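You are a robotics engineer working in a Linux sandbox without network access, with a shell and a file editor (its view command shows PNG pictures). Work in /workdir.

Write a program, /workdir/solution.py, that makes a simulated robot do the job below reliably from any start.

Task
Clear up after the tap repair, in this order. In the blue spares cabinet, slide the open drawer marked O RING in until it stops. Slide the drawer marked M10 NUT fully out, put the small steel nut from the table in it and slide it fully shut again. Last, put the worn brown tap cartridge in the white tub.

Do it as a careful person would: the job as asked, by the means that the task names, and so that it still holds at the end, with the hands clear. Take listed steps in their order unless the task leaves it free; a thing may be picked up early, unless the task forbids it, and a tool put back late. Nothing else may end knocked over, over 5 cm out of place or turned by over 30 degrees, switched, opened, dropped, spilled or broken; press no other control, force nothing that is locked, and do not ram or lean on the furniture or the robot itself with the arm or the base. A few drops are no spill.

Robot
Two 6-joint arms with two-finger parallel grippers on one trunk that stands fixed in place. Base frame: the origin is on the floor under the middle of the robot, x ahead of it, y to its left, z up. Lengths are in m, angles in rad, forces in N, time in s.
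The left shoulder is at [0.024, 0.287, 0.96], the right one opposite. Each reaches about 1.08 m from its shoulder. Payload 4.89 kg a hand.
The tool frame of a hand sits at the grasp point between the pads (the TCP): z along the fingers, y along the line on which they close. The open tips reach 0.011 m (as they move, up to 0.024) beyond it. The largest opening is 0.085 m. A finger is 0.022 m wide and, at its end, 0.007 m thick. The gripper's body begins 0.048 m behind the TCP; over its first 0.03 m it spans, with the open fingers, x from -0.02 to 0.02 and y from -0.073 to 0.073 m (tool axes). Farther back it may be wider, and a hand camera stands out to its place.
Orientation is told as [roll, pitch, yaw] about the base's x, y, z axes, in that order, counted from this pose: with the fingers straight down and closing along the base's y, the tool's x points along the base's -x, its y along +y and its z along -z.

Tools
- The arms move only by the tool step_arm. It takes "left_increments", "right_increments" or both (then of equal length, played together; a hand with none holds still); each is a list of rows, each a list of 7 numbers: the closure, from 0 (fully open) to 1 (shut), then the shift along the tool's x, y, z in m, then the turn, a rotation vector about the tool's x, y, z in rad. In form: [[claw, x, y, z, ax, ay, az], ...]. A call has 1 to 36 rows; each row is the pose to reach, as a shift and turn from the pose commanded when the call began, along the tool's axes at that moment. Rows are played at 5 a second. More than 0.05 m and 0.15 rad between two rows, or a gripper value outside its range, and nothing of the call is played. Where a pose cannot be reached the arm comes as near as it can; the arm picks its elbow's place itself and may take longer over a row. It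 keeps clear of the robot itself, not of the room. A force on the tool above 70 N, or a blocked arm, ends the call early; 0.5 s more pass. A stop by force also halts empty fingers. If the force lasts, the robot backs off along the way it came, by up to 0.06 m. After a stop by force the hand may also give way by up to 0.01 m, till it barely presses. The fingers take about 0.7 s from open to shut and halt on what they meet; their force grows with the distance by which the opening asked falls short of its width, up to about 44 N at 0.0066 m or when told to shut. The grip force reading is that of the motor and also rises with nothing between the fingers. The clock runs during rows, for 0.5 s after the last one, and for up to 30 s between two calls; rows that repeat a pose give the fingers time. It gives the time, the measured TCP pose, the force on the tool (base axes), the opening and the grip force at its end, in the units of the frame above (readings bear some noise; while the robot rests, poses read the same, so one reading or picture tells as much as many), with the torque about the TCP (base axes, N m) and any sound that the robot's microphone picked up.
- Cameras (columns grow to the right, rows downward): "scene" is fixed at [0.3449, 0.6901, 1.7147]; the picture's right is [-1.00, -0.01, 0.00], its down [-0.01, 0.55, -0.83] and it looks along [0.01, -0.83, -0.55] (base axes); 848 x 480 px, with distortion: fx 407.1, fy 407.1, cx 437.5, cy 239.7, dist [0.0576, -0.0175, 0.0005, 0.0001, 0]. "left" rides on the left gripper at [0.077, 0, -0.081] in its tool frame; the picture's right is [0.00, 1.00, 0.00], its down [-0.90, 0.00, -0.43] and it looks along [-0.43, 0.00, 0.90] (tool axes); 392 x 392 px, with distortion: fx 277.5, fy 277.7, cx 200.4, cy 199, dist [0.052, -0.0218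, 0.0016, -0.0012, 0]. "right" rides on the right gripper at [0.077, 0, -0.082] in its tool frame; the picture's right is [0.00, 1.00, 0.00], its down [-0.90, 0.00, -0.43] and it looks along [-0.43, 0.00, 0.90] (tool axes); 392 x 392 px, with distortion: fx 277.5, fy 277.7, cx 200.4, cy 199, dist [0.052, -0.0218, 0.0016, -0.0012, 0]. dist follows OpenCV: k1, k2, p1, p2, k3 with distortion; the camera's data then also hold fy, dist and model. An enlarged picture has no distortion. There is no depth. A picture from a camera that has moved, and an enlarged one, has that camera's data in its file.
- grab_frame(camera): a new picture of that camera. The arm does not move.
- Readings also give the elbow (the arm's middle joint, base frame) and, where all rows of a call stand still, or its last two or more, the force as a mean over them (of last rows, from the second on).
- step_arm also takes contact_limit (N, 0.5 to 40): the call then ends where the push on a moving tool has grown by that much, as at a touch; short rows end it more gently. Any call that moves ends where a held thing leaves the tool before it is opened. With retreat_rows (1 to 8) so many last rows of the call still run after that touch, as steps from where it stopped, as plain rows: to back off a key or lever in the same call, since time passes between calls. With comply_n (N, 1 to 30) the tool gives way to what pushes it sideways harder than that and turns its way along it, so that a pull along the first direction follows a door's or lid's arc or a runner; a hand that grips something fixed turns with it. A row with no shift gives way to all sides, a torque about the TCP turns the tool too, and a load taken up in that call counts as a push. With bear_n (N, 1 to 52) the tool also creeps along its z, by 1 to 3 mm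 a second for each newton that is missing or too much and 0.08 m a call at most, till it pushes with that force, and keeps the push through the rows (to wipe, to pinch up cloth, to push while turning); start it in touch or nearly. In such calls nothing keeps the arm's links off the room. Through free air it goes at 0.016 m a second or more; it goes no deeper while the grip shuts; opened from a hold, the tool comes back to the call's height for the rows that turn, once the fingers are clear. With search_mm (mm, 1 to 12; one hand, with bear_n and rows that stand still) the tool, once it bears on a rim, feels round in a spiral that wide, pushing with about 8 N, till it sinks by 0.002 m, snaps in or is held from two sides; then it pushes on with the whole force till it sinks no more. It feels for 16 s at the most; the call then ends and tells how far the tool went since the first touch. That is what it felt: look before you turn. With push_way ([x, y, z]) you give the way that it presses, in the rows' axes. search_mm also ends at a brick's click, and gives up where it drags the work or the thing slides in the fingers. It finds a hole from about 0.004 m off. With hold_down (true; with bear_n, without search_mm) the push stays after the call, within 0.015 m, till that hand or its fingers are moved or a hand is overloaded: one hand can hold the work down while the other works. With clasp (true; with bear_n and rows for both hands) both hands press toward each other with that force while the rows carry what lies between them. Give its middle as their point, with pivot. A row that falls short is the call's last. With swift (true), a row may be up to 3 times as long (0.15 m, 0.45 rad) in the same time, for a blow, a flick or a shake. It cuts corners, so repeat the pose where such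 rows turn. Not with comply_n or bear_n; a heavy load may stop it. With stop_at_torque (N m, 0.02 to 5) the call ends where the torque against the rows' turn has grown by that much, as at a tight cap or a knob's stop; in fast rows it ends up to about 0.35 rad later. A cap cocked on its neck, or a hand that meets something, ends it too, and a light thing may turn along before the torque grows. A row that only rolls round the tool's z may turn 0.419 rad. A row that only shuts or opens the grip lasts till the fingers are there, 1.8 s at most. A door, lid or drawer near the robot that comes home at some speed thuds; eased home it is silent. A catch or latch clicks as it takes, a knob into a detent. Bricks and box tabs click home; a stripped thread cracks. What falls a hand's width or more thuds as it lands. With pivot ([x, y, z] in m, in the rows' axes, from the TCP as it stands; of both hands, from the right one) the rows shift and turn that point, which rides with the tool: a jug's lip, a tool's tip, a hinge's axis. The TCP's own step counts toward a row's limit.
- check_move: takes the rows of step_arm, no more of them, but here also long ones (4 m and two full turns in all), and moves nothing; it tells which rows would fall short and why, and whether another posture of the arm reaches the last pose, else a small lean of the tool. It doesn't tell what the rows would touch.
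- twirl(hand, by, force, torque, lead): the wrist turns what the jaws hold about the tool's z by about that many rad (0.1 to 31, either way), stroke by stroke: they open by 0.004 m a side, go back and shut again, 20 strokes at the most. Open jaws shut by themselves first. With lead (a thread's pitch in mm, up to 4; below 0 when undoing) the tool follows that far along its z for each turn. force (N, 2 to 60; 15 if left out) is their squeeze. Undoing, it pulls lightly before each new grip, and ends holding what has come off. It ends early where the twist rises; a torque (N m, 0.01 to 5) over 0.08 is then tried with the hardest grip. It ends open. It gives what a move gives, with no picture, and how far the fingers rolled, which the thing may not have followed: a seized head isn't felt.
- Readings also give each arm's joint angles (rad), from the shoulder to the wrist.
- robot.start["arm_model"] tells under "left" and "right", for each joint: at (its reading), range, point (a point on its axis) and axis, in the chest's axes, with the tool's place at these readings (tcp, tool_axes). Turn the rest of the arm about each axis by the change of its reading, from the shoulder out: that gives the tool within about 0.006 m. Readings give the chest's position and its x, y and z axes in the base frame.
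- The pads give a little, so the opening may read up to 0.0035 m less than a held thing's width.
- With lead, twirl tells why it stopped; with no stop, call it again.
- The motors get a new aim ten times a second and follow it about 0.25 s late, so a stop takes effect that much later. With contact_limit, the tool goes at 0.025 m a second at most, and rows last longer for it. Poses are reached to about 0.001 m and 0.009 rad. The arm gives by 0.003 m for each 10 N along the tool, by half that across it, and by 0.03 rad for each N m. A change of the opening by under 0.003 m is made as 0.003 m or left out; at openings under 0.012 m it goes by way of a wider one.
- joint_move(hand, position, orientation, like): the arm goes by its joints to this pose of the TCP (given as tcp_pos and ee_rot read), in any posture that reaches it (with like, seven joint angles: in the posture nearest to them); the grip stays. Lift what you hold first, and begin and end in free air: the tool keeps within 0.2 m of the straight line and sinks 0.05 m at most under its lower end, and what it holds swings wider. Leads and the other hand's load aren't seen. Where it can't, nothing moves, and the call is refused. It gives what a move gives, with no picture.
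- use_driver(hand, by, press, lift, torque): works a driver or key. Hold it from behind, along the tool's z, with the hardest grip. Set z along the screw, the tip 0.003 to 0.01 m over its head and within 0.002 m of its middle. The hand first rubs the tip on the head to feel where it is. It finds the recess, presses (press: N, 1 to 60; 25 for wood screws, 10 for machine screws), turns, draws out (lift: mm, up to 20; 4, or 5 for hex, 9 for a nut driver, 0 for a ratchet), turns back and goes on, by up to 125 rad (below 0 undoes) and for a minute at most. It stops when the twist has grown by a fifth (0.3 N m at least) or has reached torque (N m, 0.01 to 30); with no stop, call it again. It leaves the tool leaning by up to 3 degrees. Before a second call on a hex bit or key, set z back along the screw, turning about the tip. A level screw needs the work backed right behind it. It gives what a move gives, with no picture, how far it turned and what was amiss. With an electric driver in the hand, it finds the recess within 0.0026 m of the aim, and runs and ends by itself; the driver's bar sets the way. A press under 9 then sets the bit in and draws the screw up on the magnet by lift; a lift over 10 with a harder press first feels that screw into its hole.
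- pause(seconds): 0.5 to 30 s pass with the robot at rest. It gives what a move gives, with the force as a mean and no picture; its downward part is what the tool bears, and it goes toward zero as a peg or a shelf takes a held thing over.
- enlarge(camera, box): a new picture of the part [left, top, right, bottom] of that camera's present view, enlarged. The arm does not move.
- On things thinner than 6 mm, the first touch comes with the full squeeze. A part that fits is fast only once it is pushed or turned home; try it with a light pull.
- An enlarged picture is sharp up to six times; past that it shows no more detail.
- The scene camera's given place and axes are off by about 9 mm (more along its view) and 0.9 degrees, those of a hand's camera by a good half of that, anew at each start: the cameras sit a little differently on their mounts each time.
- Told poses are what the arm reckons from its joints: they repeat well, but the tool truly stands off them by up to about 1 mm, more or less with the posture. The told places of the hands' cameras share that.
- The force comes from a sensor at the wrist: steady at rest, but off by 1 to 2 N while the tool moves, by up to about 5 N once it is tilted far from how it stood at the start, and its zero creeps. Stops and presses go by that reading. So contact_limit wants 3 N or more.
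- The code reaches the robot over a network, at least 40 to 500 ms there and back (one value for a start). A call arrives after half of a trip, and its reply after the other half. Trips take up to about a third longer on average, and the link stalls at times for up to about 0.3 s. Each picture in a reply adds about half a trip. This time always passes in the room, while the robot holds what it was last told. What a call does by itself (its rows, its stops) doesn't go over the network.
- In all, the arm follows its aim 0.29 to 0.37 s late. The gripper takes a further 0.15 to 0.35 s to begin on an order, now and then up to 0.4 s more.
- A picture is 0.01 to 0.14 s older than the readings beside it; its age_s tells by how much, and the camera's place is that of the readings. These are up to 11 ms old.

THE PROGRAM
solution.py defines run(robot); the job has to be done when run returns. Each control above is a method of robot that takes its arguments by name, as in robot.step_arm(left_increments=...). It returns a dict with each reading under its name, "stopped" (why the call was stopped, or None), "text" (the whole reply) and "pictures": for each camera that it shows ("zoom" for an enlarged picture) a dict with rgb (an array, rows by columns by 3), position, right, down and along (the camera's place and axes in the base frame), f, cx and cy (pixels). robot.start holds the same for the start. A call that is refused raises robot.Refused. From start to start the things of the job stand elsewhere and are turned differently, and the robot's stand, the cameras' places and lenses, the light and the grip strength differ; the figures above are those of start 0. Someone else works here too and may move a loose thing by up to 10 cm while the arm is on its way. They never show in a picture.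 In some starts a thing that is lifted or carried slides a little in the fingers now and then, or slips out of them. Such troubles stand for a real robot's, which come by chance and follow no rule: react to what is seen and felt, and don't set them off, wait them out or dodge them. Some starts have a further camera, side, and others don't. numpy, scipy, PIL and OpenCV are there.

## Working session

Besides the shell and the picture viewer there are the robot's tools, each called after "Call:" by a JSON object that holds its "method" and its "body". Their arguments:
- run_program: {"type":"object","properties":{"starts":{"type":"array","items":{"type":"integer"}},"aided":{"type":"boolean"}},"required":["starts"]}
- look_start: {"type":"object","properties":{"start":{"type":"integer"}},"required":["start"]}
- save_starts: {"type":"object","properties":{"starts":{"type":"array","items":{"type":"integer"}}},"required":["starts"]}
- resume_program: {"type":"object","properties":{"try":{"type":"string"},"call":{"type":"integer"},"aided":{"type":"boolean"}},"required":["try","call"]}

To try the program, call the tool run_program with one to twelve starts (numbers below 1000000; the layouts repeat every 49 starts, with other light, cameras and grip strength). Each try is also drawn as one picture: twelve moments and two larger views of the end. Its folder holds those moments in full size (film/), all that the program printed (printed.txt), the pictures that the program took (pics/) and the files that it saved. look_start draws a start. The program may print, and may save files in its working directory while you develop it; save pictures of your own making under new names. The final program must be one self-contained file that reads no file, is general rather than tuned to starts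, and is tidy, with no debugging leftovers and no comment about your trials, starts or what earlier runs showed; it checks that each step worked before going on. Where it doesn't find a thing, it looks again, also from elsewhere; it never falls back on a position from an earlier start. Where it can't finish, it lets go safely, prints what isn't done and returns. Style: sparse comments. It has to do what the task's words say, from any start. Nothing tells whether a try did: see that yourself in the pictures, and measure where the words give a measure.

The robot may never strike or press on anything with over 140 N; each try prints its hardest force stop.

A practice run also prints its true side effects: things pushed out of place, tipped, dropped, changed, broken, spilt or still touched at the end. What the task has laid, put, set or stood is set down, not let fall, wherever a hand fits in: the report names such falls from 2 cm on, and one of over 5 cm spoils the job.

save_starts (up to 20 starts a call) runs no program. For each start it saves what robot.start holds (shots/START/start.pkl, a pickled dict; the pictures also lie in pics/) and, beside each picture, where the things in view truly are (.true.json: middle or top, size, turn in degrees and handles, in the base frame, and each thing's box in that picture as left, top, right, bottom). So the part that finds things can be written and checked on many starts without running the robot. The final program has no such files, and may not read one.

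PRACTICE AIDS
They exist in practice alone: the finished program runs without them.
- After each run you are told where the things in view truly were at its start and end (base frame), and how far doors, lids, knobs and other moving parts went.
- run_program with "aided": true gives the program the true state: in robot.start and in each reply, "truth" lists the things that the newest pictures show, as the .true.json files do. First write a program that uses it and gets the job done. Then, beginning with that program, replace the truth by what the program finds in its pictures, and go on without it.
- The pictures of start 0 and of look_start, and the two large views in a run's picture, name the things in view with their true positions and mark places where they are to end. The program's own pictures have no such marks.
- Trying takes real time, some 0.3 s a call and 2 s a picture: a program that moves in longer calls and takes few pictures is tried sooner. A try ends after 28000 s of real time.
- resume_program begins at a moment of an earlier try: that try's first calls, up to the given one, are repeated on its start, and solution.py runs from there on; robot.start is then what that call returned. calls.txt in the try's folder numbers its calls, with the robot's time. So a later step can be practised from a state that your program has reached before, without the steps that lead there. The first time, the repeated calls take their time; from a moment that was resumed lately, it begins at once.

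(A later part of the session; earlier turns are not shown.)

Call:
{"method": "run_program", "body": {"starts": [175,176,177,180,182,183,185,186,189]}}

```text
start 175: the program ran to its end; ended at 190 s after 101 calls; force stops 0; side effects: none; picture: runs/019_start175/film.png
truly, at the start (base frame, m): O ring drawer middle [0.449, 0.15, 1.133], slid to 0.12 (shut 0.0, open 0.12); M10 nut drawer middle [0.569, 0.02, 1.224], slid to 0.0 (shut 0.0, open 0.12); steel nut middle [0.206, 0.128, 0.882], turned 22.0 degrees; worn tap cartridge middle [0.326, 0.111, 0.891], turned -42.0 degrees; food tub middle [0.332, -0.093, 0.912], turned -150.0 degrees; table foot drawer middle [0.569, -0.11, 1.406], slid to 0.0 (shut 0.0, open 0.12); spray rose drawer middle [0.569, -0.11, 1.315], slid to 0.0 (shut 0.0, open 0.12); rack clip drawer middle [0.569, 0.02, 1.406], slid to 0.0 (shut 0.0, open 0.12); 13 A fuse drawer middle [0.569, 0.28, 1.406], slid to 0.0 (shut 0.0, open 0.12); wall plug drawer middle [0.569, 0.15, 1.406], slid to 0.0 (shut 0.0, open 0.12); rinse jet drawer middle [0.569, 0.02, 1.315], slid to 0.0 (shut 0.0, open 0.12); cold cartridge drawer middle [0.569, 0.28, 1.315], slid to 0.0 (shut 0.0, open 0.12); spray rose middle [0.615, -0.138, 1.304], turned -66.0 degrees; wash jet drawer middle [0.569, 0.15, 1.315], slid to 0.0 (shut 0.0, open 0.12); spray rose middle [0.618, -0.08, 1.304], turned -70.0 degrees; cold tap cartridge middle [0.585, 0.251, 1.306], turned 0.0 degrees
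truly, at the end (base frame, m): O ring drawer middle [0.569, 0.15, 1.133], slid to -0.0 (shut 0.0, open 0.12); M10 nut drawer middle [0.569, 0.02, 1.224], slid to -0.0 (shut 0.0, open 0.12); steel nut middle [0.588, 0.02, 1.206], turned 24.0 degrees; worn tap cartridge middle [0.331, -0.09, 0.895], turned -42.0 degrees; food tub middle [0.332, -0.093, 0.912], turned -150.0 degrees; M8 nut drawer middle [0.569, 0.15, 1.224], slid to 0.0 (shut 0.0, open 0.12); O ring seal middle [0.566, 0.15, 1.114], turned -141.0 degrees; adjustable spanner middle [0.35, 0.3, 0.888], turned -96.0 degrees; wash jet drawer middle [0.569, 0.15, 1.315], slid to 0.0 (shut 0.0, open 0.12); M6 nut drawer middle [0.569, 0.28, 1.224], slid to 0.0 (shut 0.0, open 0.12); hose washer drawer middle [0.569, 0.28, 1.133], slid to 0.0 (shut 0.0, open 0.12); fibre washer drawer middle [0.569, 0.02, 1.133], slid to 0.0 (shut 0.0, open 0.12); O ring seal middle [0.612, 0.12, 1.114], turned -121.0 degrees; O ring seal middle [0.615, 0.148, 1.114], turned -136.0 degrees; cold cartridge drawer middle [0.569, 0.28, 1.315], slid to 0.0 (shut 0.0, open 0.12); rinse jet drawer middle [0.569, 0.02, 1.315], slid to 0.0 (shut 0.0, open 0.12)
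truly, parts that move: O ring drawer slides from 0 (shut) to 120 (open) mm: 120 at the start, -0 to 120 on the way, -0 at the end; M10 nut drawer slides from 0 (shut) to 120 (open) mm: 0 at the start, 0 to 120 on the way, -0 at the end; table foot drawer slides from 0 (shut) to 120 (open) mm: 0 at the start, 0 to 0 on the way, 0 at the end; spray rose drawer slides from 0 (shut) to 120 (open) mm: 0 at the start, 0 to 0 on the way, 0 at the end; rack clip drawer slides from 0 (shut) to 120 (open) mm: 0 at the start, 0 to 0 on the way, 0 at the end; 13 A fuse drawer slides from 0 (shut) to 120 (open) mm: 0 at the start, 0 to 0 on the way, 0 at the end; wall plug drawer slides from 0 (shut) to 120 (open) mm: 0 at the start, 0 to 0 on the way, 0 at the end; rinse jet drawer slides from 0 (shut) to 120 (open) mm: 0 at the start, 0 to 0 on the way, 0 at the end

start 176: the program ran to its end; ended at 208 s after 102 calls; force stops 0; side effects: none; picture: runs/019_start176/film.png
truly, at the start (base frame, m): O ring drawer middle [0.499, 0.15, 1.133], slid to 0.12 (shut 0.0, open 0.12); M10 nut drawer middle [0.619, 0.02, 1.224], slid to 0.0 (shut 0.0, open 0.12); steel nut middle [0.41, 0.123, 0.882], turned 15.0 degrees; worn tap cartridge middle [0.265, 0.07, 0.891], turned -147.0 degrees; food tub middle [0.38, -0.076, 0.912], turned -148.0 degrees; table foot drawer middle [0.619, -0.11, 1.406], slid to 0.0 (shut 0.0, open 0.12); wall plug drawer middle [0.619, 0.15, 1.406], slid to 0.0 (shut 0.0, open 0.12); spray rose drawer middle [0.619, -0.11, 1.315], slid to 0.0 (shut 0.0, open 0.12); 13 A fuse drawer middle [0.619, 0.28, 1.406], slid to 0.0 (shut 0.0, open 0.12); rack clip drawer middle [0.619, 0.02, 1.406], slid to 0.0 (shut 0.0, open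 0.12); wash jet drawer middle [0.619, 0.15, 1.315], slid to 0.0 (shut 0.0, open 0.12); cold cartridge drawer middle [0.619, 0.28, 1.315], slid to 0.0 (shut 0.0, open 0.12); rinse jet drawer middle [0.619, 0.02, 1.315], slid to 0.0 (shut 0.0, open 0.12); spray rose middle [0.665, -0.138, 1.304], turned -66.0 degrees; spray rose middle [0.668, -0.08, 1.304], turned -70.0 degrees; gland nut drawer middle [0.619, -0.11, 1.224], slid to 0.0 (shut 0.0, open 0.12)
truly, at the end (base frame, m): O ring drawer middle [0.619, 0.15, 1.133], slid to -0.0 (shut 0.0, open 0.12); M10 nut drawer middle [0.619, 0.02, 1.224], slid to -0.0 (shut 0.0, open 0.12); worn tap cartridge middle [0.379, -0.078, 0.895], turned -148.0 degrees; food tub middle [0.38, -0.076, 0.912], turned -148.0 degrees; M8 nut drawer middle [0.619, 0.15, 1.224], slid to 0.0 (shut 0.0, open 0.12); adjustable spanner middle [0.4, 0.3, 0.888], turned -96.0 degrees; wash jet drawer middle [0.619, 0.15, 1.315], slid to 0.0 (shut 0.0, open 0.12); M6 nut drawer middle [0.619, 0.28, 1.224], slid to 0.0 (shut 0.0, open 0.12); fibre washer drawer middle [0.619, 0.02, 1.133], slid to 0.0 (shut 0.0, open 0.12); hose washer drawer middle [0.619, 0.28, 1.133], slid to 0.0 (shut 0.0, open 0.12); rinse jet drawer middle [0.619, 0.02, 1.315], slid to 0.0 (shut 0.0, open 0.12); cold cartridge drawer middle [0.619, 0.28, 1.315], slid to 0.0 (shut 0.0, open 0.12); cross screwdriver middle [0.29, 0.37, 0.895], turned -82.0 degrees; wall plug drawer middle [0.619, 0.15, 1.406], slid to 0.0 (shut 0.0, open 0.12); rack clip drawer middle [0.619, 0.02, 1.406], slid to 0.0 (shut 0.0, open 0.12); 13 A fuse drawer middle [0.619, 0.28, 1.406], slid to 0.0 (shut 0.0, open 0.12)
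truly, parts that move: O ring drawer slides from 0 (shut) to 120 (open) mm: 120 at the start, -0 to 120 on the way, -0 at the end; M10 nut drawer slides from 0 (shut) to 120 (open) mm: 0 at the start, 0 to 120 on the way, -0 at the end; table foot drawer slides from 0 (shut) to 120 (open) mm: 0 at the start, 0 to 0 on the way, 0 at the end; wall plug drawer slides from 0 (shut) to 120 (open) mm: 0 at the start, 0 to 0 on the way, 0 at the end; spray rose drawer slides from 0 (shut) to 120 (open) mm: 0 at the start, 0 to 0 on the way, 0 at the end; 13 A fuse drawer slides from 0 (shut) to 120 (open) mm: 0 at the start, 0 to 0 on the way, 0 at the end; rack clip drawer slides from 0 (shut) to 120 (open) mm: 0 at the start, 0 to 0 on the way, 0 at the end; wash jet drawer slides from 0 (shut) to 120 (open) mm: 0 at the start, 0 to 0 on the way, 0 at the end

start 177: the program ran to its end; ended at 214 s after 101 calls; force stops 0; side effects: none; picture: runs/019_start177/film.png
truly, at the start (base frame, m): O ring drawer middle [0.449, 0.15, 1.133], slid to 0.12 (shut 0.0, open 0.12); M10 nut drawer middle [0.569, 0.02, 1.224], slid to 0.0 (shut 0.0, open 0.12); steel nut middle [0.293, 0.182, 0.882], turned -4.0 degrees; worn tap cartridge middle [0.218, 0.07, 0.891], turned -47.0 degrees; food tub middle [0.28, -0.1, 0.912], turned -52.0 degrees; gland nut drawer middle [0.569, -0.11, 1.224], slid to 0.0 (shut 0.0, open 0.12); spray rose drawer middle [0.569, -0.11, 1.315], slid to 0.0 (shut 0.0, open 0.12); drain seal drawer middle [0.569, -0.11, 1.133], slid to 0.0 (shut 0.0, open 0.12); table foot drawer middle [0.569, -0.11, 1.406], slid to 0.0 (shut 0.0, open 0.12); 13 A fuse drawer middle [0.569, 0.28, 1.406], slid to 0.0 (shut 0.0, open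 0.12); wall plug drawer middle [0.569, 0.15, 1.406], slid to 0.0 (shut 0.0, open 0.12); table foot middle [0.616, -0.079, 1.397], turned -90.0 degrees; cold cartridge drawer middle [0.569, 0.28, 1.315], slid to 0.0 (shut 0.0, open 0.12); rinse jet drawer middle [0.569, 0.02, 1.315], slid to 0.0 (shut 0.0, open 0.12); wash jet drawer middle [0.569, 0.15, 1.315], slid to 0.0 (shut 0.0, open 0.12); fibre washer drawer middle [0.569, 0.02, 1.133], slid to 0.0 (shut 0.0, open 0.12)
truly, at the end (base frame, m): O ring drawer middle [0.569, 0.15, 1.133], slid to -0.0 (shut 0.0, open 0.12); M10 nut drawer middle [0.569, 0.02, 1.224], slid to -0.0 (shut 0.0, open 0.12); worn tap cartridge middle [0.277, -0.101, 0.895], turned -3.0 degrees; food tub middle [0.28, -0.1, 0.912], turned -52.0 degrees; O ring seal middle [0.562, 0.181, 1.114], turned -144.0 degrees; M8 nut drawer middle [0.569, 0.15, 1.224], slid to 0.0 (shut 0.0, open 0.12); O ring seal middle [0.566, 0.15, 1.114], turned -141.0 degrees; adjustable spanner middle [0.35, 0.3, 0.888], turned -96.0 degrees; wash jet drawer middle [0.569, 0.15, 1.315], slid to 0.0 (shut 0.0, open 0.12); M6 nut drawer middle [0.569, 0.28, 1.224], slid to 0.0 (shut 0.0, open 0.12); hose washer drawer middle [0.569, 0.28, 1.133], slid to 0.0 (shut 0.0, open 0.12); fibre washer drawer middle [0.569, 0.02, 1.133], slid to 0.0 (shut 0.0, open 0.12); O ring seal middle [0.615, 0.148, 1.114], turned -136.0 degrees; cold cartridge drawer middle [0.569, 0.28, 1.315], slid to 0.0 (shut 0.0, open 0.12); O ring seal middle [0.615, 0.177, 1.114], turned -8.0 degrees; rinse jet drawer middle [0.569, 0.02, 1.315], slid to 0.0 (shut 0.0, open 0.12)
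truly, parts that move: O ring drawer slides from 0 (shut) to 120 (open) mm: 120 at the start, -0 to 120 on the way, -0 at the end; M10 nut drawer slides from 0 (shut) to 120 (open) mm: 0 at the start, 0 to 120 on the way, -0 at the end; gland nut drawer slides from 0 (shut) to 120 (open) mm: 0 at the start, 0 to 0 on the way, 0 at the end; spray rose drawer slides from 0 (shut) to 120 (open) mm: 0 at the start, 0 to 0 on the way, 0 at the end; drain seal drawer slides from 0 (shut) to 120 (open) mm: 0 at the start, 0 to 0 on the way, 0 at the end; table foot drawer slides from 0 (shut) to 120 (open) mm: 0 at the start, 0 to 0 on the way, 0 at the end; 13 A fuse drawer slides from 0 (shut) to 120 (open) mm: 0 at the start, 0 to 0 on the way, 0 at the end; wall plug drawer slides from 0 (shut) to 120 (open) mm: 0 at the start, 0 to 0 on the way, 0 at the end

start 180: the program ran to its end; ended at 208 s after 120 calls; force stops 0; side effects: none; picture: runs/019_start180/film.png
truly, at the start (base frame, m): O ring drawer middle [0.549, 0.15, 1.133], slid to 0.12 (shut 0.0, open 0.12); M10 nut drawer middle [0.669, 0.02, 1.224], slid to 0.0 (shut 0.0, open 0.12); steel nut middle [0.378, 0.2, 0.882], turned 8.0 degrees; worn tap cartridge middle [0.472, 0.037, 0.891], turned -160.0 degrees; food tub middle [0.4, -0.107, 0.912], turned -2.0 degrees; table foot drawer middle [0.669, -0.11, 1.406], slid to 0.0 (shut 0.0, open 0.12); spray rose drawer middle [0.669, -0.11, 1.315], slid to 0.0 (shut 0.0, open 0.12); rack clip drawer middle [0.669, 0.02, 1.406], slid to 0.0 (shut 0.0, open 0.12); wall plug drawer middle [0.669, 0.15, 1.406], slid to 0.0 (shut 0.0, open 0.12); 13 A fuse drawer middle [0.669, 0.28, 1.406], slid to 0.0 (shut 0.0, open 0.12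); rinse jet drawer middle [0.669, 0.02, 1.315], slid to 0.0 (shut 0.0, open 0.12); wash jet drawer middle [0.669, 0.15, 1.315], slid to 0.0 (shut 0.0, open 0.12); cold cartridge drawer middle [0.669, 0.28, 1.315], slid to 0.0 (shut 0.0, open 0.12); gland nut drawer middle [0.669, -0.11, 1.224], slid to 0.0 (shut 0.0, open 0.12); 5 A fuse drawer middle [0.669, 0.41, 1.406], slid to 0.0 (shut 0.0, open 0.12); O ring seal middle [0.542, 0.181, 1.114], turned -144.0 degrees
truly, at the end (base frame, m): O ring drawer middle [0.669, 0.15, 1.133], slid to -0.0 (shut 0.0, open 0.12); M10 nut drawer middle [0.669, 0.02, 1.224], slid to -0.0 (shut 0.0, open 0.12); worn tap cartridge middle [0.4, -0.11, 0.895], turned -130.0 degrees; food tub middle [0.4, -0.107, 0.912], turned -2.0 degrees; M8 nut drawer middle [0.669, 0.15, 1.224], slid to 0.0 (shut 0.0, open 0.12); O ring seal middle [0.666, 0.15, 1.114], turned -141.0 degrees; adjustable spanner middle [0.45, 0.3, 0.888], turned -96.0 degrees; wash jet drawer middle [0.669, 0.15, 1.315], slid to 0.0 (shut 0.0, open 0.12); fibre washer drawer middle [0.669, 0.02, 1.133], slid to 0.0 (shut 0.0, open 0.12); M6 nut drawer middle [0.669, 0.28, 1.224], slid to 0.0 (shut 0.0, open 0.12); hose washer drawer middle [0.669, 0.28, 1.133], slid to 0.0 (shut 0.0, open 0.12); O ring seal middle [0.712, 0.12, 1.114], turned -121.0 degrees; O ring seal middle [0.715, 0.148, 1.114], turned -136.0 degrees; rinse jet drawer middle [0.669, 0.02, 1.315], slid to 0.0 (shut 0.0, open 0.12); cold cartridge drawer middle [0.669, 0.28, 1.315], slid to 0.0 (shut 0.0, open 0.12); cross screwdriver middle [0.34, 0.37, 0.895], turned -82.0 degrees
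truly, parts that move: O ring drawer slides from 0 (shut) to 120 (open) mm: 120 at the start, -0 to 120 on the way, -0 at the end; M10 nut drawer slides from 0 (shut) to 120 (open) mm: 0 at the start, 0 to 120 on the way, -0 at the end; table foot drawer slides from 0 (shut) to 120 (open) mm: 0 at the start, 0 to 0 on the way, 0 at the end; spray rose drawer slides from 0 (shut) to 120 (open) mm: 0 at the start, 0 to 0 on the way, 0 at the end; rack clip drawer slides from 0 (shut) to 120 (open) mm: 0 at the start, 0 to 0 on the way, 0 at the end; wall plug drawer slides from 0 (shut) to 120 (open) mm: 0 at the start, 0 to 0 on the way, 0 at the end; 13 A fuse drawer slides from 0 (shut) to 120 (open) mm: 0 at the start, 0 to 0 on the way, 0 at the end; rinse jet drawer slides from 0 (shut) to 120 (open) mm: 0 at the start, 0 to 0 on the way, 0 at the end
Trying again: it slipped out of the fingers
Looking for the nut, because it slipped out of the fingers

start 182: the program ran to its end; ended at 217 s after 101 calls; force stops 0; side effects: none; picture: runs/019_start182/film.png
truly, at the start (base frame, m): O ring drawer middle [0.499, 0.15, 1.133], slid to 0.12 (shut 0.0, open 0.12); M10 nut drawer middle [0.619, 0.02, 1.224], slid to 0.0 (shut 0.0, open 0.12); steel nut middle [0.279, 0.181, 0.882], turned 144.0 degrees; worn tap cartridge middle [0.265, 0.225, 0.891], turned 13.0 degrees; food tub middle [0.305, -0.082, 0.912], turned -174.0 degrees; gland nut drawer middle [0.619, -0.11, 1.224], slid to 0.0 (shut 0.0, open 0.12); spray rose drawer middle [0.619, -0.11, 1.315], slid to 0.0 (shut 0.0, open 0.12); drain seal drawer middle [0.619, -0.11, 1.133], slid to 0.0 (shut 0.0, open 0.12); table foot drawer middle [0.619, -0.11, 1.406],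 slid to 0.0 (shut 0.0, open 0.12); 13 A fuse drawer middle [0.619, 0.28, 1.406], slid to 0.0 (shut 0.0, open 0.12); wall plug drawer middle [0.619, 0.15, 1.406], slid to 0.0 (shut 0.0, open 0.12); rinse jet drawer middle [0.619, 0.02, 1.315], slid to 0.0 (shut 0.0, open 0.12); fibre washer drawer middle [0.619, 0.02, 1.133], slid to 0.0 (shut 0.0, open 0.12); cold cartridge drawer middle [0.619, 0.28, 1.315], slid to 0.0 (shut 0.0, open 0.12); wash jet drawer middle [0.619, 0.15, 1.315], slid to 0.0 (shut 0.0, open 0.12); 5 A fuse drawer middle [0.619, 0.41, 1.406], slid to 0.0 (shut 0.0, open 0.12)
truly, at the end (base frame, m): O ring drawer middle [0.619, 0.15, 1.133], slid to -0.0 (shut 0.0, open 0.12); M10 nut drawer middle [0.619, 0.02, 1.224], slid to -0.0 (shut 0.0, open 0.12); worn tap cartridge middle [0.305, -0.085, 0.895], turned 59.0 degrees; food tub middle [0.305, -0.082, 0.912], turned -174.0 degrees; M8 nut drawer middle [0.619, 0.15, 1.224], slid to 0.0 (shut 0.0, open 0.12); adjustable spanner middle [0.4, 0.3, 0.888], turned -96.0 degrees; wash jet drawer middle [0.619, 0.15, 1.315], slid to 0.0 (shut 0.0, open 0.12); M6 nut drawer middle [0.619, 0.28, 1.224], slid to 0.0 (shut 0.0, open 0.12); hose washer drawer middle [0.619, 0.28, 1.133], slid to 0.0 (shut 0.0, open 0.12); fibre washer drawer middle [0.619, 0.02, 1.133], slid to 0.0 (shut 0.0, open 0.12); cold cartridge drawer middle [0.619, 0.28, 1.315], slid to 0.0 (shut 0.0, open 0.12); rinse jet drawer middle [0.619, 0.02, 1.315], slid to 0.0 (shut 0.0, open 0.12); cross screwdriver middle [0.29, 0.37, 0.895], turned -82.0 degrees; wall plug drawer middle [0.619, 0.15, 1.406], slid to 0.0 (shut 0.0, open 0.12); 13 A fuse drawer middle [0.619, 0.28, 1.406], slid to 0.0 (shut 0.0, open 0.12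); rack clip drawer middle [0.619, 0.02, 1.406], slid to 0.0 (shut 0.0, open 0.12)
truly, parts that move: O ring drawer slides from 0 (shut) to 120 (open) mm: 120 at the start, -0 to 120 on the way, -0 at the end; M10 nut drawer slides from 0 (shut) to 120 (open) mm: 0 at the start, 0 to 120 on the way, -0 at the end; gland nut drawer slides from 0 (shut) to 120 (open) mm: 0 at the start, 0 to 0 on the way, 0 at the end; spray rose drawer slides from 0 (shut) to 120 (open) mm: 0 at the start, 0 to 0 on the way, 0 at the end; drain seal drawer slides from 0 (shut) to 120 (open) mm: 0 at the start, 0 to 0 on the way, 0 at the end; table foot drawer slides from 0 (shut) to 120 (open) mm: 0 at the start, 0 to 0 on the way, 0 at the end; 13 A fuse drawer slides from 0 (shut) to 120 (open) mm: 0 at the start, 0 to 0 on the way, 0 at the end; wall plug drawer slides from 0 (shut) to 120 (open) mm: 0 at the start, 0 to 0 on the way, 0 at the end

start 183: the program ran to its end; ended at 191 s after 101 calls; force stops 0; side effects: none; picture: runs/019_start183/film.png
truly, at the start (base frame, m): O ring drawer middle [0.499, 0.2, 1.133], slid to 0.12 (shut 0.0, open 0.12); M10 nut drawer middle [0.619, 0.07, 1.224], slid to 0.0 (shut 0.0, open 0.12); steel nut middle [0.355, 0.088, 0.882], turned -64.0 degrees; worn tap cartridge middle [0.439, 0.141, 0.891], turned 117.0 degrees; food tub middle [0.333, -0.054, 0.912], turned -84.0 degrees; gland nut drawer middle [0.619, -0.06, 1.224], slid to 0.0 (shut 0.0, open 0.12); spray rose drawer middle [0.619, -0.06, 1.315], slid to 0.0 (shut 0.0, open 0.12); drain seal drawer middle [0.619, -0.06, 1.133], slid to 0.0 (shut 0.0, open 0.12); table foot drawer middle [0.619, -0.06, 1.406], slid to 0.0 (shut 0.0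, open 0.12); wall plug drawer middle [0.619, 0.2, 1.406], slid to 0.0 (shut 0.0, open 0.12); 13 A fuse drawer middle [0.619, 0.33, 1.406], slid to 0.0 (shut 0.0, open 0.12); wash jet drawer middle [0.619, 0.2, 1.315], slid to 0.0 (shut 0.0, open 0.12); M10 nut middle [0.665, 0.043, 1.207], turned -120.0 degrees; cold cartridge drawer middle [0.619, 0.33, 1.315], slid to 0.0 (shut 0.0, open 0.12); rack clip drawer middle [0.619, 0.07, 1.406], slid to 0.0 (shut 0.0, open 0.12); rinse jet drawer middle [0.619, 0.07, 1.315], slid to 0.0 (shut 0.0, open 0.12)
truly, at the end (base frame, m): O ring drawer middle [0.619, 0.2, 1.133], slid to -0.0 (shut 0.0, open 0.12); M10 nut drawer middle [0.619, 0.07, 1.224], slid to -0.0 (shut 0.0, open 0.12); worn tap cartridge middle [0.331, -0.054, 0.895], turned 148.0 degrees; food tub middle [0.333, -0.054, 0.912], turned -84.0 degrees; M8 nut drawer middle [0.619, 0.2, 1.224], slid to 0.0 (shut 0.0, open 0.12); fibre washer drawer middle [0.619, 0.07, 1.133], slid to 0.0 (shut 0.0, open 0.12); wash jet drawer middle [0.619, 0.2, 1.315], slid to 0.0 (shut 0.0, open 0.12); rinse jet drawer middle [0.619, 0.07, 1.315], slid to 0.0 (shut 0.0, open 0.12); adjustable spanner middle [0.4, 0.35, 0.888], turned -96.0 degrees; M6 nut drawer middle [0.619, 0.33, 1.224], slid to 0.0 (shut 0.0, open 0.12); hose washer drawer middle [0.619, 0.33, 1.133], slid to 0.0 (shut 0.0, open 0.12); gland nut drawer middle [0.619, -0.06, 1.224], slid to 0.0 (shut 0.0, open 0.12); drain seal drawer middle [0.619, -0.06, 1.133], slid to 0.0 (shut 0.0, open 0.12); cold cartridge drawer middle [0.619, 0.33, 1.315], slid to 0.0 (shut 0.0, open 0.12); wall plug drawer middle [0.619, 0.2, 1.406], slid to 0.0 (shut 0.0, open 0.12); rack clip drawer middle [0.619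, 0.07, 1.406], slid to 0.0 (shut 0.0, open 0.12)
truly, parts that move: O ring drawer slides from 0 (shut) to 120 (open) mm: 120 at the start, -0 to 120 on the way, -0 at the end; M10 nut drawer slides from 0 (shut) to 120 (open) mm: 0 at the start, 0 to 120 on the way, -0 at the end; gland nut drawer slides from 0 (shut) to 120 (open) mm: 0 at the start, 0 to 0 on the way, 0 at the end; spray rose drawer slides from 0 (shut) to 120 (open) mm: 0 at the start, 0 to 0 on the way, 0 at the end; drain seal drawer slides from 0 (shut) to 120 (open) mm: 0 at the start, 0 to 0 on the way, 0 at the end; table foot drawer slides from 0 (shut) to 120 (open) mm: 0 at the start, 0 to 0 on the way, 0 at the end; wall plug drawer slides from 0 (shut) to 120 (open) mm: 0 at the start, 0 to 0 on the way, 0 at the end; 13 A fuse drawer slides from 0 (shut) to 120 (open) mm: 0 at the start, 0 to 0 on the way, 0 at the end

start 185: the program ran to its end; ended at 181 s after 101 calls; force stops 0; side effects: none; picture: runs/019_start185/film.png
truly, at the start (base frame, m): O ring drawer middle [0.499, 0.2, 1.133], slid to 0.12 (shut 0.0, open 0.12); M10 nut drawer middle [0.619, 0.07, 1.224], slid to 0.0 (shut 0.0, open 0.12); steel nut middle [0.273, 0.125, 0.882], turned 149.0 degrees; worn tap cartridge middle [0.284, 0.211, 0.891], turned 15.0 degrees; food tub middle [0.365, -0.045, 0.912], turned 168.0 degrees; gland nut drawer middle [0.619, -0.06, 1.224], slid to 0.0 (shut 0.0, open 0.12); spray rose drawer middle [0.619, -0.06, 1.315], slid to 0.0 (shut 0.0, open 0.12); drain seal drawer middle [0.619, -0.06, 1.133], slid to 0.0 (shut 0.0, open 0.12); table foot drawer middle [0.619, -0.06, 1.406], slid to 0.0 (shut 0.0, open 0.12); wall plug drawer middle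 [0.619, 0.2, 1.406], slid to 0.0 (shut 0.0, open 0.12); 13 A fuse drawer middle [0.619, 0.33, 1.406], slid to 0.0 (shut 0.0, open 0.12); wash jet drawer middle [0.619, 0.2, 1.315], slid to 0.0 (shut 0.0, open 0.12); rack clip drawer middle [0.619, 0.07, 1.406], slid to 0.0 (shut 0.0, open 0.12); cold cartridge drawer middle [0.619, 0.33, 1.315], slid to 0.0 (shut 0.0, open 0.12); rinse jet drawer middle [0.619, 0.07, 1.315], slid to 0.0 (shut 0.0, open 0.12); cold tap cartridge middle [0.635, 0.301, 1.306], turned 0.0 degrees
truly, at the end (base frame, m): O ring drawer middle [0.619, 0.2, 1.133], slid to -0.0 (shut 0.0, open 0.12); M10 nut drawer middle [0.619, 0.07, 1.224], slid to -0.0 (shut 0.0, open 0.12); steel nut middle [0.637, 0.069, 1.206], turned 157.0 degrees; worn tap cartridge middle [0.363, -0.047, 0.895], turned 29.0 degrees; food tub middle [0.365, -0.045, 0.912], turned 168.0 degrees; M8 nut drawer middle [0.619, 0.2, 1.224], slid to 0.0 (shut 0.0, open 0.12); fibre washer drawer middle [0.619, 0.07, 1.133], slid to 0.0 (shut 0.0, open 0.12); wash jet drawer middle [0.619, 0.2, 1.315], slid to 0.0 (shut 0.0, open 0.12); rinse jet drawer middle [0.619, 0.07, 1.315], slid to 0.0 (shut 0.0, open 0.12); adjustable spanner middle [0.4, 0.35, 0.888], turned -96.0 degrees; M6 nut drawer middle [0.619, 0.33, 1.224], slid to 0.0 (shut 0.0, open 0.12); hose washer drawer middle [0.619, 0.33, 1.133], slid to 0.0 (shut 0.0, open 0.12); wash jet middle [0.665, 0.172, 1.304], turned -117.0 degrees; gland nut drawer middle [0.619, -0.06, 1.224], slid to 0.0 (shut 0.0, open 0.12); drain seal drawer middle [0.619, -0.06, 1.133], slid to 0.0 (shut 0.0, open 0.12); cold cartridge drawer middle [0.619, 0.33, 1.315], slid to 0.0 (shut 0.0, open 0.12)
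truly, parts that move: O ring drawer slides from 0 (shut) to 120 (open) mm: 120 at the start, -0 to 120 on the way, -0 at the end; M10 nut drawer slides from 0 (shut) to 120 (open) mm: 0 at the start, 0 to 120 on the way, -0 at the end; gland nut drawer slides from 0 (shut) to 120 (open) mm: 0 at the start, 0 to 0 on the way, 0 at the end; spray rose drawer slides from 0 (shut) to 120 (open) mm: 0 at the start, 0 to 0 on the way, 0 at the end; drain seal drawer slides from 0 (shut) to 120 (open) mm: 0 at the start, 0 to 0 on the way, 0 at the end; table foot drawer slides from 0 (shut) to 120 (open) mm: 0 at the start, 0 to 0 on the way, 0 at the end; wall plug drawer slides from 0 (shut) to 120 (open) mm: 0 at the start, 0 to 0 on the way, 0 at the end; 13 A fuse drawer slides from 0 (shut) to 120 (open) mm: 0 at the start, 0 to 0 on the way, 0 at the end

start 186: the program ran to its end; ended at 197 s after 101 calls; force stops 0; side effects: none; picture: runs/019_start186/film.png
truly, at the start (base frame, m): O ring drawer middle [0.499, 0.15, 1.133], slid to 0.12 (shut 0.0, open 0.12); M10 nut drawer middle [0.619, 0.02, 1.224], slid to 0.0 (shut 0.0, open 0.12); steel nut middle [0.317, 0.203, 0.882], turned -169.0 degrees; worn tap cartridge middle [0.261, 0.122, 0.891], turned -19.0 degrees; food tub middle [0.311, -0.036, 0.912], turned 81.0 degrees; gland nut drawer middle [0.619, -0.11, 1.224], slid to 0.0 (shut 0.0, open 0.12); spray rose drawer middle [0.619, -0.11, 1.315], slid to 0.0 (shut 0.0, open 0.12); drain seal drawer middle [0.619, -0.11, 1.133], slid to 0.0 (shut 0.0, open 0.12); table foot drawer middle [0.619, -0.11, 1.406], slid to 0.0 (shut 0.0, open 0.12); wall plug drawer middle [0.619, 0.15, 1.406], slid to 0.0 (shut 0.0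, open 0.12); 13 A fuse drawer middle [0.619, 0.28, 1.406], slid to 0.0 (shut 0.0, open 0.12); table foot middle [0.666, -0.079, 1.397], turned -90.0 degrees; wash jet drawer middle [0.619, 0.15, 1.315], slid to 0.0 (shut 0.0, open 0.12); rinse jet drawer middle [0.619, 0.02, 1.315], slid to 0.0 (shut 0.0, open 0.12); fibre washer drawer middle [0.619, 0.02, 1.133], slid to 0.0 (shut 0.0, open 0.12); cold cartridge drawer middle [0.619, 0.28, 1.315], slid to 0.0 (shut 0.0, open 0.12)
truly, at the end (base frame, m): O ring drawer middle [0.619, 0.15, 1.133], slid to -0.0 (shut 0.0, open 0.12); M10 nut drawer middle [0.619, 0.02, 1.224], slid to -0.0 (shut 0.0, open 0.12); steel nut middle [0.636, 0.021, 1.206], turned -87.0 degrees; worn tap cartridge middle [0.308, -0.034, 0.895], turned -20.0 degrees; food tub middle [0.311, -0.036, 0.912], turned 81.0 degrees; M8 nut drawer middle [0.619, 0.15, 1.224], slid to 0.0 (shut 0.0, open 0.12); O ring seal middle [0.616, 0.15, 1.114], turned -141.0 degrees; adjustable spanner middle [0.4, 0.3, 0.888], turned -96.0 degrees; wash jet drawer middle [0.619, 0.15, 1.315], slid to 0.0 (shut 0.0, open 0.12); fibre washer drawer middle [0.619, 0.02, 1.133], slid to 0.0 (shut 0.0, open 0.12); M6 nut drawer middle [0.619, 0.28, 1.224], slid to 0.0 (shut 0.0, open 0.12); hose washer drawer middle [0.619, 0.28, 1.133], slid to 0.0 (shut 0.0, open 0.12); O ring seal middle [0.662, 0.12, 1.114], turned -121.0 degrees; O ring seal middle [0.665, 0.148, 1.114], turned -136.0 degrees; rinse jet drawer middle [0.619, 0.02, 1.315], slid to 0.0 (shut 0.0, open 0.12); cold cartridge drawer middle [0.619, 0.28, 1.315], slid to 0.0 (shut 0.0, open 0.12)
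truly, parts that move: O ring drawer slides from 0 (shut) to 120 (open) mm: 120 at the start, -0 to 120 on the way, -0 at the end; M10 nut drawer slides from 0 (shut) to 120 (open) mm: 0 at the start, 0 to 120 on the way, -0 at the end; gland nut drawer slides from 0 (shut) to 120 (open) mm: 0 at the start, 0 to 0 on the way, 0 at the end; spray rose drawer slides from 0 (shut) to 120 (open) mm: 0 at the start, 0 to 0 on the way, 0 at the end; drain seal drawer slides from 0 (shut) to 120 (open) mm: 0 at the start, 0 to 0 on the way, 0 at the end; table foot drawer slides from 0 (shut) to 120 (open) mm: 0 at the start, 0 to 0 on the way, 0 at the end; wall plug drawer slides from 0 (shut) to 120 (open) mm: 0 at the start, 0 to 0 on the way, 0 at the end; 13 A fuse drawer slides from 0 (shut) to 120 (open) mm: 0 at the start, 0 to 0 on the way, 0 at the end

start 189: the program ran to its end; ended at 182 s after 101 calls; force stops 0; side effects: none; picture: runs/019_start189/film.png
truly, at the start (base frame, m): O ring drawer middle [0.499, 0.1, 1.133], slid to 0.12 (shut 0.0, open 0.12); M10 nut drawer middle [0.619, -0.03, 1.224], slid to 0.0 (shut 0.0, open 0.12); steel nut middle [0.401, 0.1, 0.882], turned -158.0 degrees; worn tap cartridge middle [0.307, 0.167, 0.891], turned -151.0 degrees; food tub middle [0.316, -0.027, 0.912], turned 9.0 degrees; table foot drawer middle [0.619, -0.16, 1.406], slid to 0.0 (shut 0.0, open 0.12); rack clip drawer middle [0.619, -0.03, 1.406], slid to 0.0 (shut 0.0, open 0.12); 13 A fuse drawer middle [0.619, 0.23, 1.406], slid to 0.0 (shut 0.0, open 0.12); wall plug drawer middle [0.619, 0.1, 1.406], slid to 0.0 (shut 0.0, open 0.12); spray rose drawer middle [0.619, -0.16, 1.315], slid to 0.0 (shut 0.0, open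 0.12); rinse jet drawer middle [0.619, -0.03, 1.315], slid to 0.0 (shut 0.0, open 0.12); cold cartridge drawer middle [0.619, 0.23, 1.315], slid to 0.0 (shut 0.0, open 0.12); wash jet drawer middle [0.619, 0.1, 1.315], slid to 0.0 (shut 0.0, open 0.12); 5 A fuse drawer middle [0.619, 0.36, 1.406], slid to 0.0 (shut 0.0, open 0.12); cold tap cartridge middle [0.635, 0.201, 1.306], turned 0.0 degrees; spray rose middle [0.668, -0.13, 1.304], turned -70.0 degrees
truly, at the end (base frame, m): O ring drawer middle [0.619, 0.1, 1.133], slid to -0.0 (shut 0.0, open 0.12); M10 nut drawer middle [0.619, -0.03, 1.224], slid to -0.0 (shut 0.0, open 0.12); steel nut middle [0.639, -0.031, 1.206], turned -177.0 degrees; worn tap cartridge middle [0.315, -0.029, 0.895], turned 150.0 degrees; food tub middle [0.316, -0.027, 0.912], turned 9.0 degrees; adjustable spanner middle [0.4, 0.25, 0.888], turned -96.0 degrees; M8 nut drawer middle [0.619, 0.1, 1.224], slid to 0.0 (shut 0.0, open 0.12); hose washer drawer middle [0.619, 0.23, 1.133], slid to 0.0 (shut 0.0, open 0.12); M6 nut drawer middle [0.619, 0.23, 1.224], slid to 0.0 (shut 0.0, open 0.12); cross screwdriver middle [0.29, 0.32, 0.895], turned -82.0 degrees; wash jet drawer middle [0.619, 0.1, 1.315], slid to 0.0 (shut 0.0, open 0.12); cold cartridge drawer middle [0.619, 0.23, 1.315], slid to 0.0 (shut 0.0, open 0.12); fibre washer drawer middle [0.619, -0.03, 1.133], slid to 0.0 (shut 0.0, open 0.12); O ring seal middle [0.662, 0.07, 1.114], turned -121.0 degrees; tap washer drawer middle [0.619, 0.36, 1.133], slid to 0.0 (shut 0.0, open 0.12); M5 nut drawer middle [0.619, 0.36, 1.224], slid to 0.0 (shut 0.0, open 0.12)
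truly, parts that move: O ring drawer slides from 0 (shut) to 120 (open) mm: 120 at the start, -0 to 120 on the way, -0 at the end; M10 nut drawer slides from 0 (shut) to 120 (open) mm: 0 at the start, 0 to 120 on the way, -0 at the end; table foot drawer slides from 0 (shut) to 120 (open) mm: 0 at the start, 0 to 0 on the way, 0 at the end; rack clip drawer slides from 0 (shut) to 120 (open) mm: 0 at the start, 0 to 0 on the way, 0 at the end; 13 A fuse drawer slides from 0 (shut) to 120 (open) mm: 0 at the start, 0 to 0 on the way, 0 at the end; wall plug drawer slides from 0 (shut) to 120 (open) mm: 0 at the start, 0 to 0 on the way, 0 at the end; spray rose drawer slides from 0 (shut) to 120 (open) mm: 0 at the start, 0 to 0 on the way, 0 at the end; rinse jet drawer slides from 0 (shut) to 120 (open) mm: 0 at the start, 0 to 0 on the way, 0 at the end
```

```bash
cd /workdir && ls runs/019_start180 runs/019_start180/pics | head -80; cat lg.sh; sh lg.sh runs/019_start180/log.txt | cut -c1-220 | tail -90
```

```text
runs/019_start180:
calls.txt
film
film.png
log.txt
pics
printed.txt
solution.py
views.pkl

runs/019_start180/pics:
000_left.json
000_left.png
000_right.json
000_right.png
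000_scene.json
000_scene.png
000_side.json
000_side.png
003_left.json
003_left.png
006_left.json
006_left.png
009_left.json
009_left.png
011_left.json
011_left.png
013_left.json
013_left.png
027_left.json
027_left.png
030_left.json
030_left.png
031_zoom.json
031_zoom.png
046_left.json
046_left.png
050_left.json
050_left.png
051_zoom.json
051_zoom.png
068_left.json
068_left.png
071_left.json
071_left.png
072_zoom.json
072_zoom.png
076_left.json
076_left.png
077_zoom.json
077_zoom.png
097_left.json
097_left.png
110_left.json
110_left.png
113_left.json
113_left.png
114_zoom.json
114_zoom.png
117_left.json
117_left.png
118_zoom.json
118_zoom.png
130_left.json
130_left.png
139_left.json
139_left.png
142_left.json
142_left.png
143_zoom.json
143_zoom.png
grep -v "nut 0\.[0-4]\| tub \|feel \|brown\|shape\|label\|fingers 0.0[2368]\|no way\|ring" "$@" | sed 's/np.float64//; s/stopped in row.*//' | cut -c1-170
cabinet [0.6107 0.0195 1.2422] yaw 0.12 cells 10 lens [ 0.0038 -0.0028  0.0078  0.0025  0.0028  0.0137]
[38] == shut None out {}
  #7 nut 0.84 [0.3796 0.2001] 40 
[45] choose [0.3796 0.2001 0.9039] [  0.   0. -20.] gap 0.028 cost 0.7 via 1
[45] == upright_with_drawer_out True out {}
[54] fingers 0.000 -> 0.0319
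[66] == pull_out None out {(0, 0): (0.11977126958734903)}
[70] choose [0.3796 0.2001 0.9039] [  0.   0. -20.] gap 0.028 cost 1.4 via 3
  #10 nut 0.75 [0.3794 0.1997] 40 
[76] choose [0.3794 0.1997 0.9039] [  0.   0. -20.] gap 0.028 cost 0.3 via 1
[87] descend 0.1
[90] fingers 0.000 -> 0.0112
[91] choose [0.5642 0.0194 1.2387] [  0. -18.   0.] gap 0.02 cost 16.9 via 3
[94] SLIP from [0.38   0.1996 1.0039] [  0.   0. -20.] at [0.4205 0.1487 1.0654] [ -0. -18.   0.] gap 0.0 
PRINT Trying again: it slipped out of the fingers
  #13 nut 0.87 [0.4396 0.1497] 30 
[101] choose [0.4396 0.1497 0.9039] [  0.   0. -30.] gap 0.028 cost 1.0 via 1
  #15 nut 0.83 [0.4392 0.1493] 30 
[105] choose [0.4392 0.1493 0.9039] [  0.   0. -30.] gap 0.028 cost 0.5 via 1
[116] descend 0.0
[119] fingers 0.000 -> 0.0112
[120] choose [0.5642 0.0194 1.2387] [  0. -18.   0.] gap 0.02 cost 17.1 via 3
[132] SLIP from [0.534  0.0197 1.3334] [  0. -18.  -0.] at [0.5547 0.0195 1.2601] [  0. -18.   0.] gap 0.0 
PRINT Looking for the nut, because it slipped out of the fingers
  #16 changed 2133 mm2
[139] == nut_into_drawer None out {(0, 0): (0.11977126958734903)}
[156] SOUND/STOP ['heard: thud'] 
[157] == shut None out {}
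[164] choose [0.4712 0.0351 0.9029] [ 0.  0. 20.] gap 0.038 cost 6.1 via 1
[168] choose [0.4698 0.0363 0.9029] [ 0.  0. 20.] gap 0.038 cost 5.0 via 1
[178] descend 0.1
[181] fingers 0.000 -> 0.0201
[183] choose [ 0.3982 -0.1117  0.906 ] [-0. -0. 50.] gap 0.032100000000000004 cost 1.4 via 1
[194] descend 6.6
[204] == cartridge_into_tub None out {}
```

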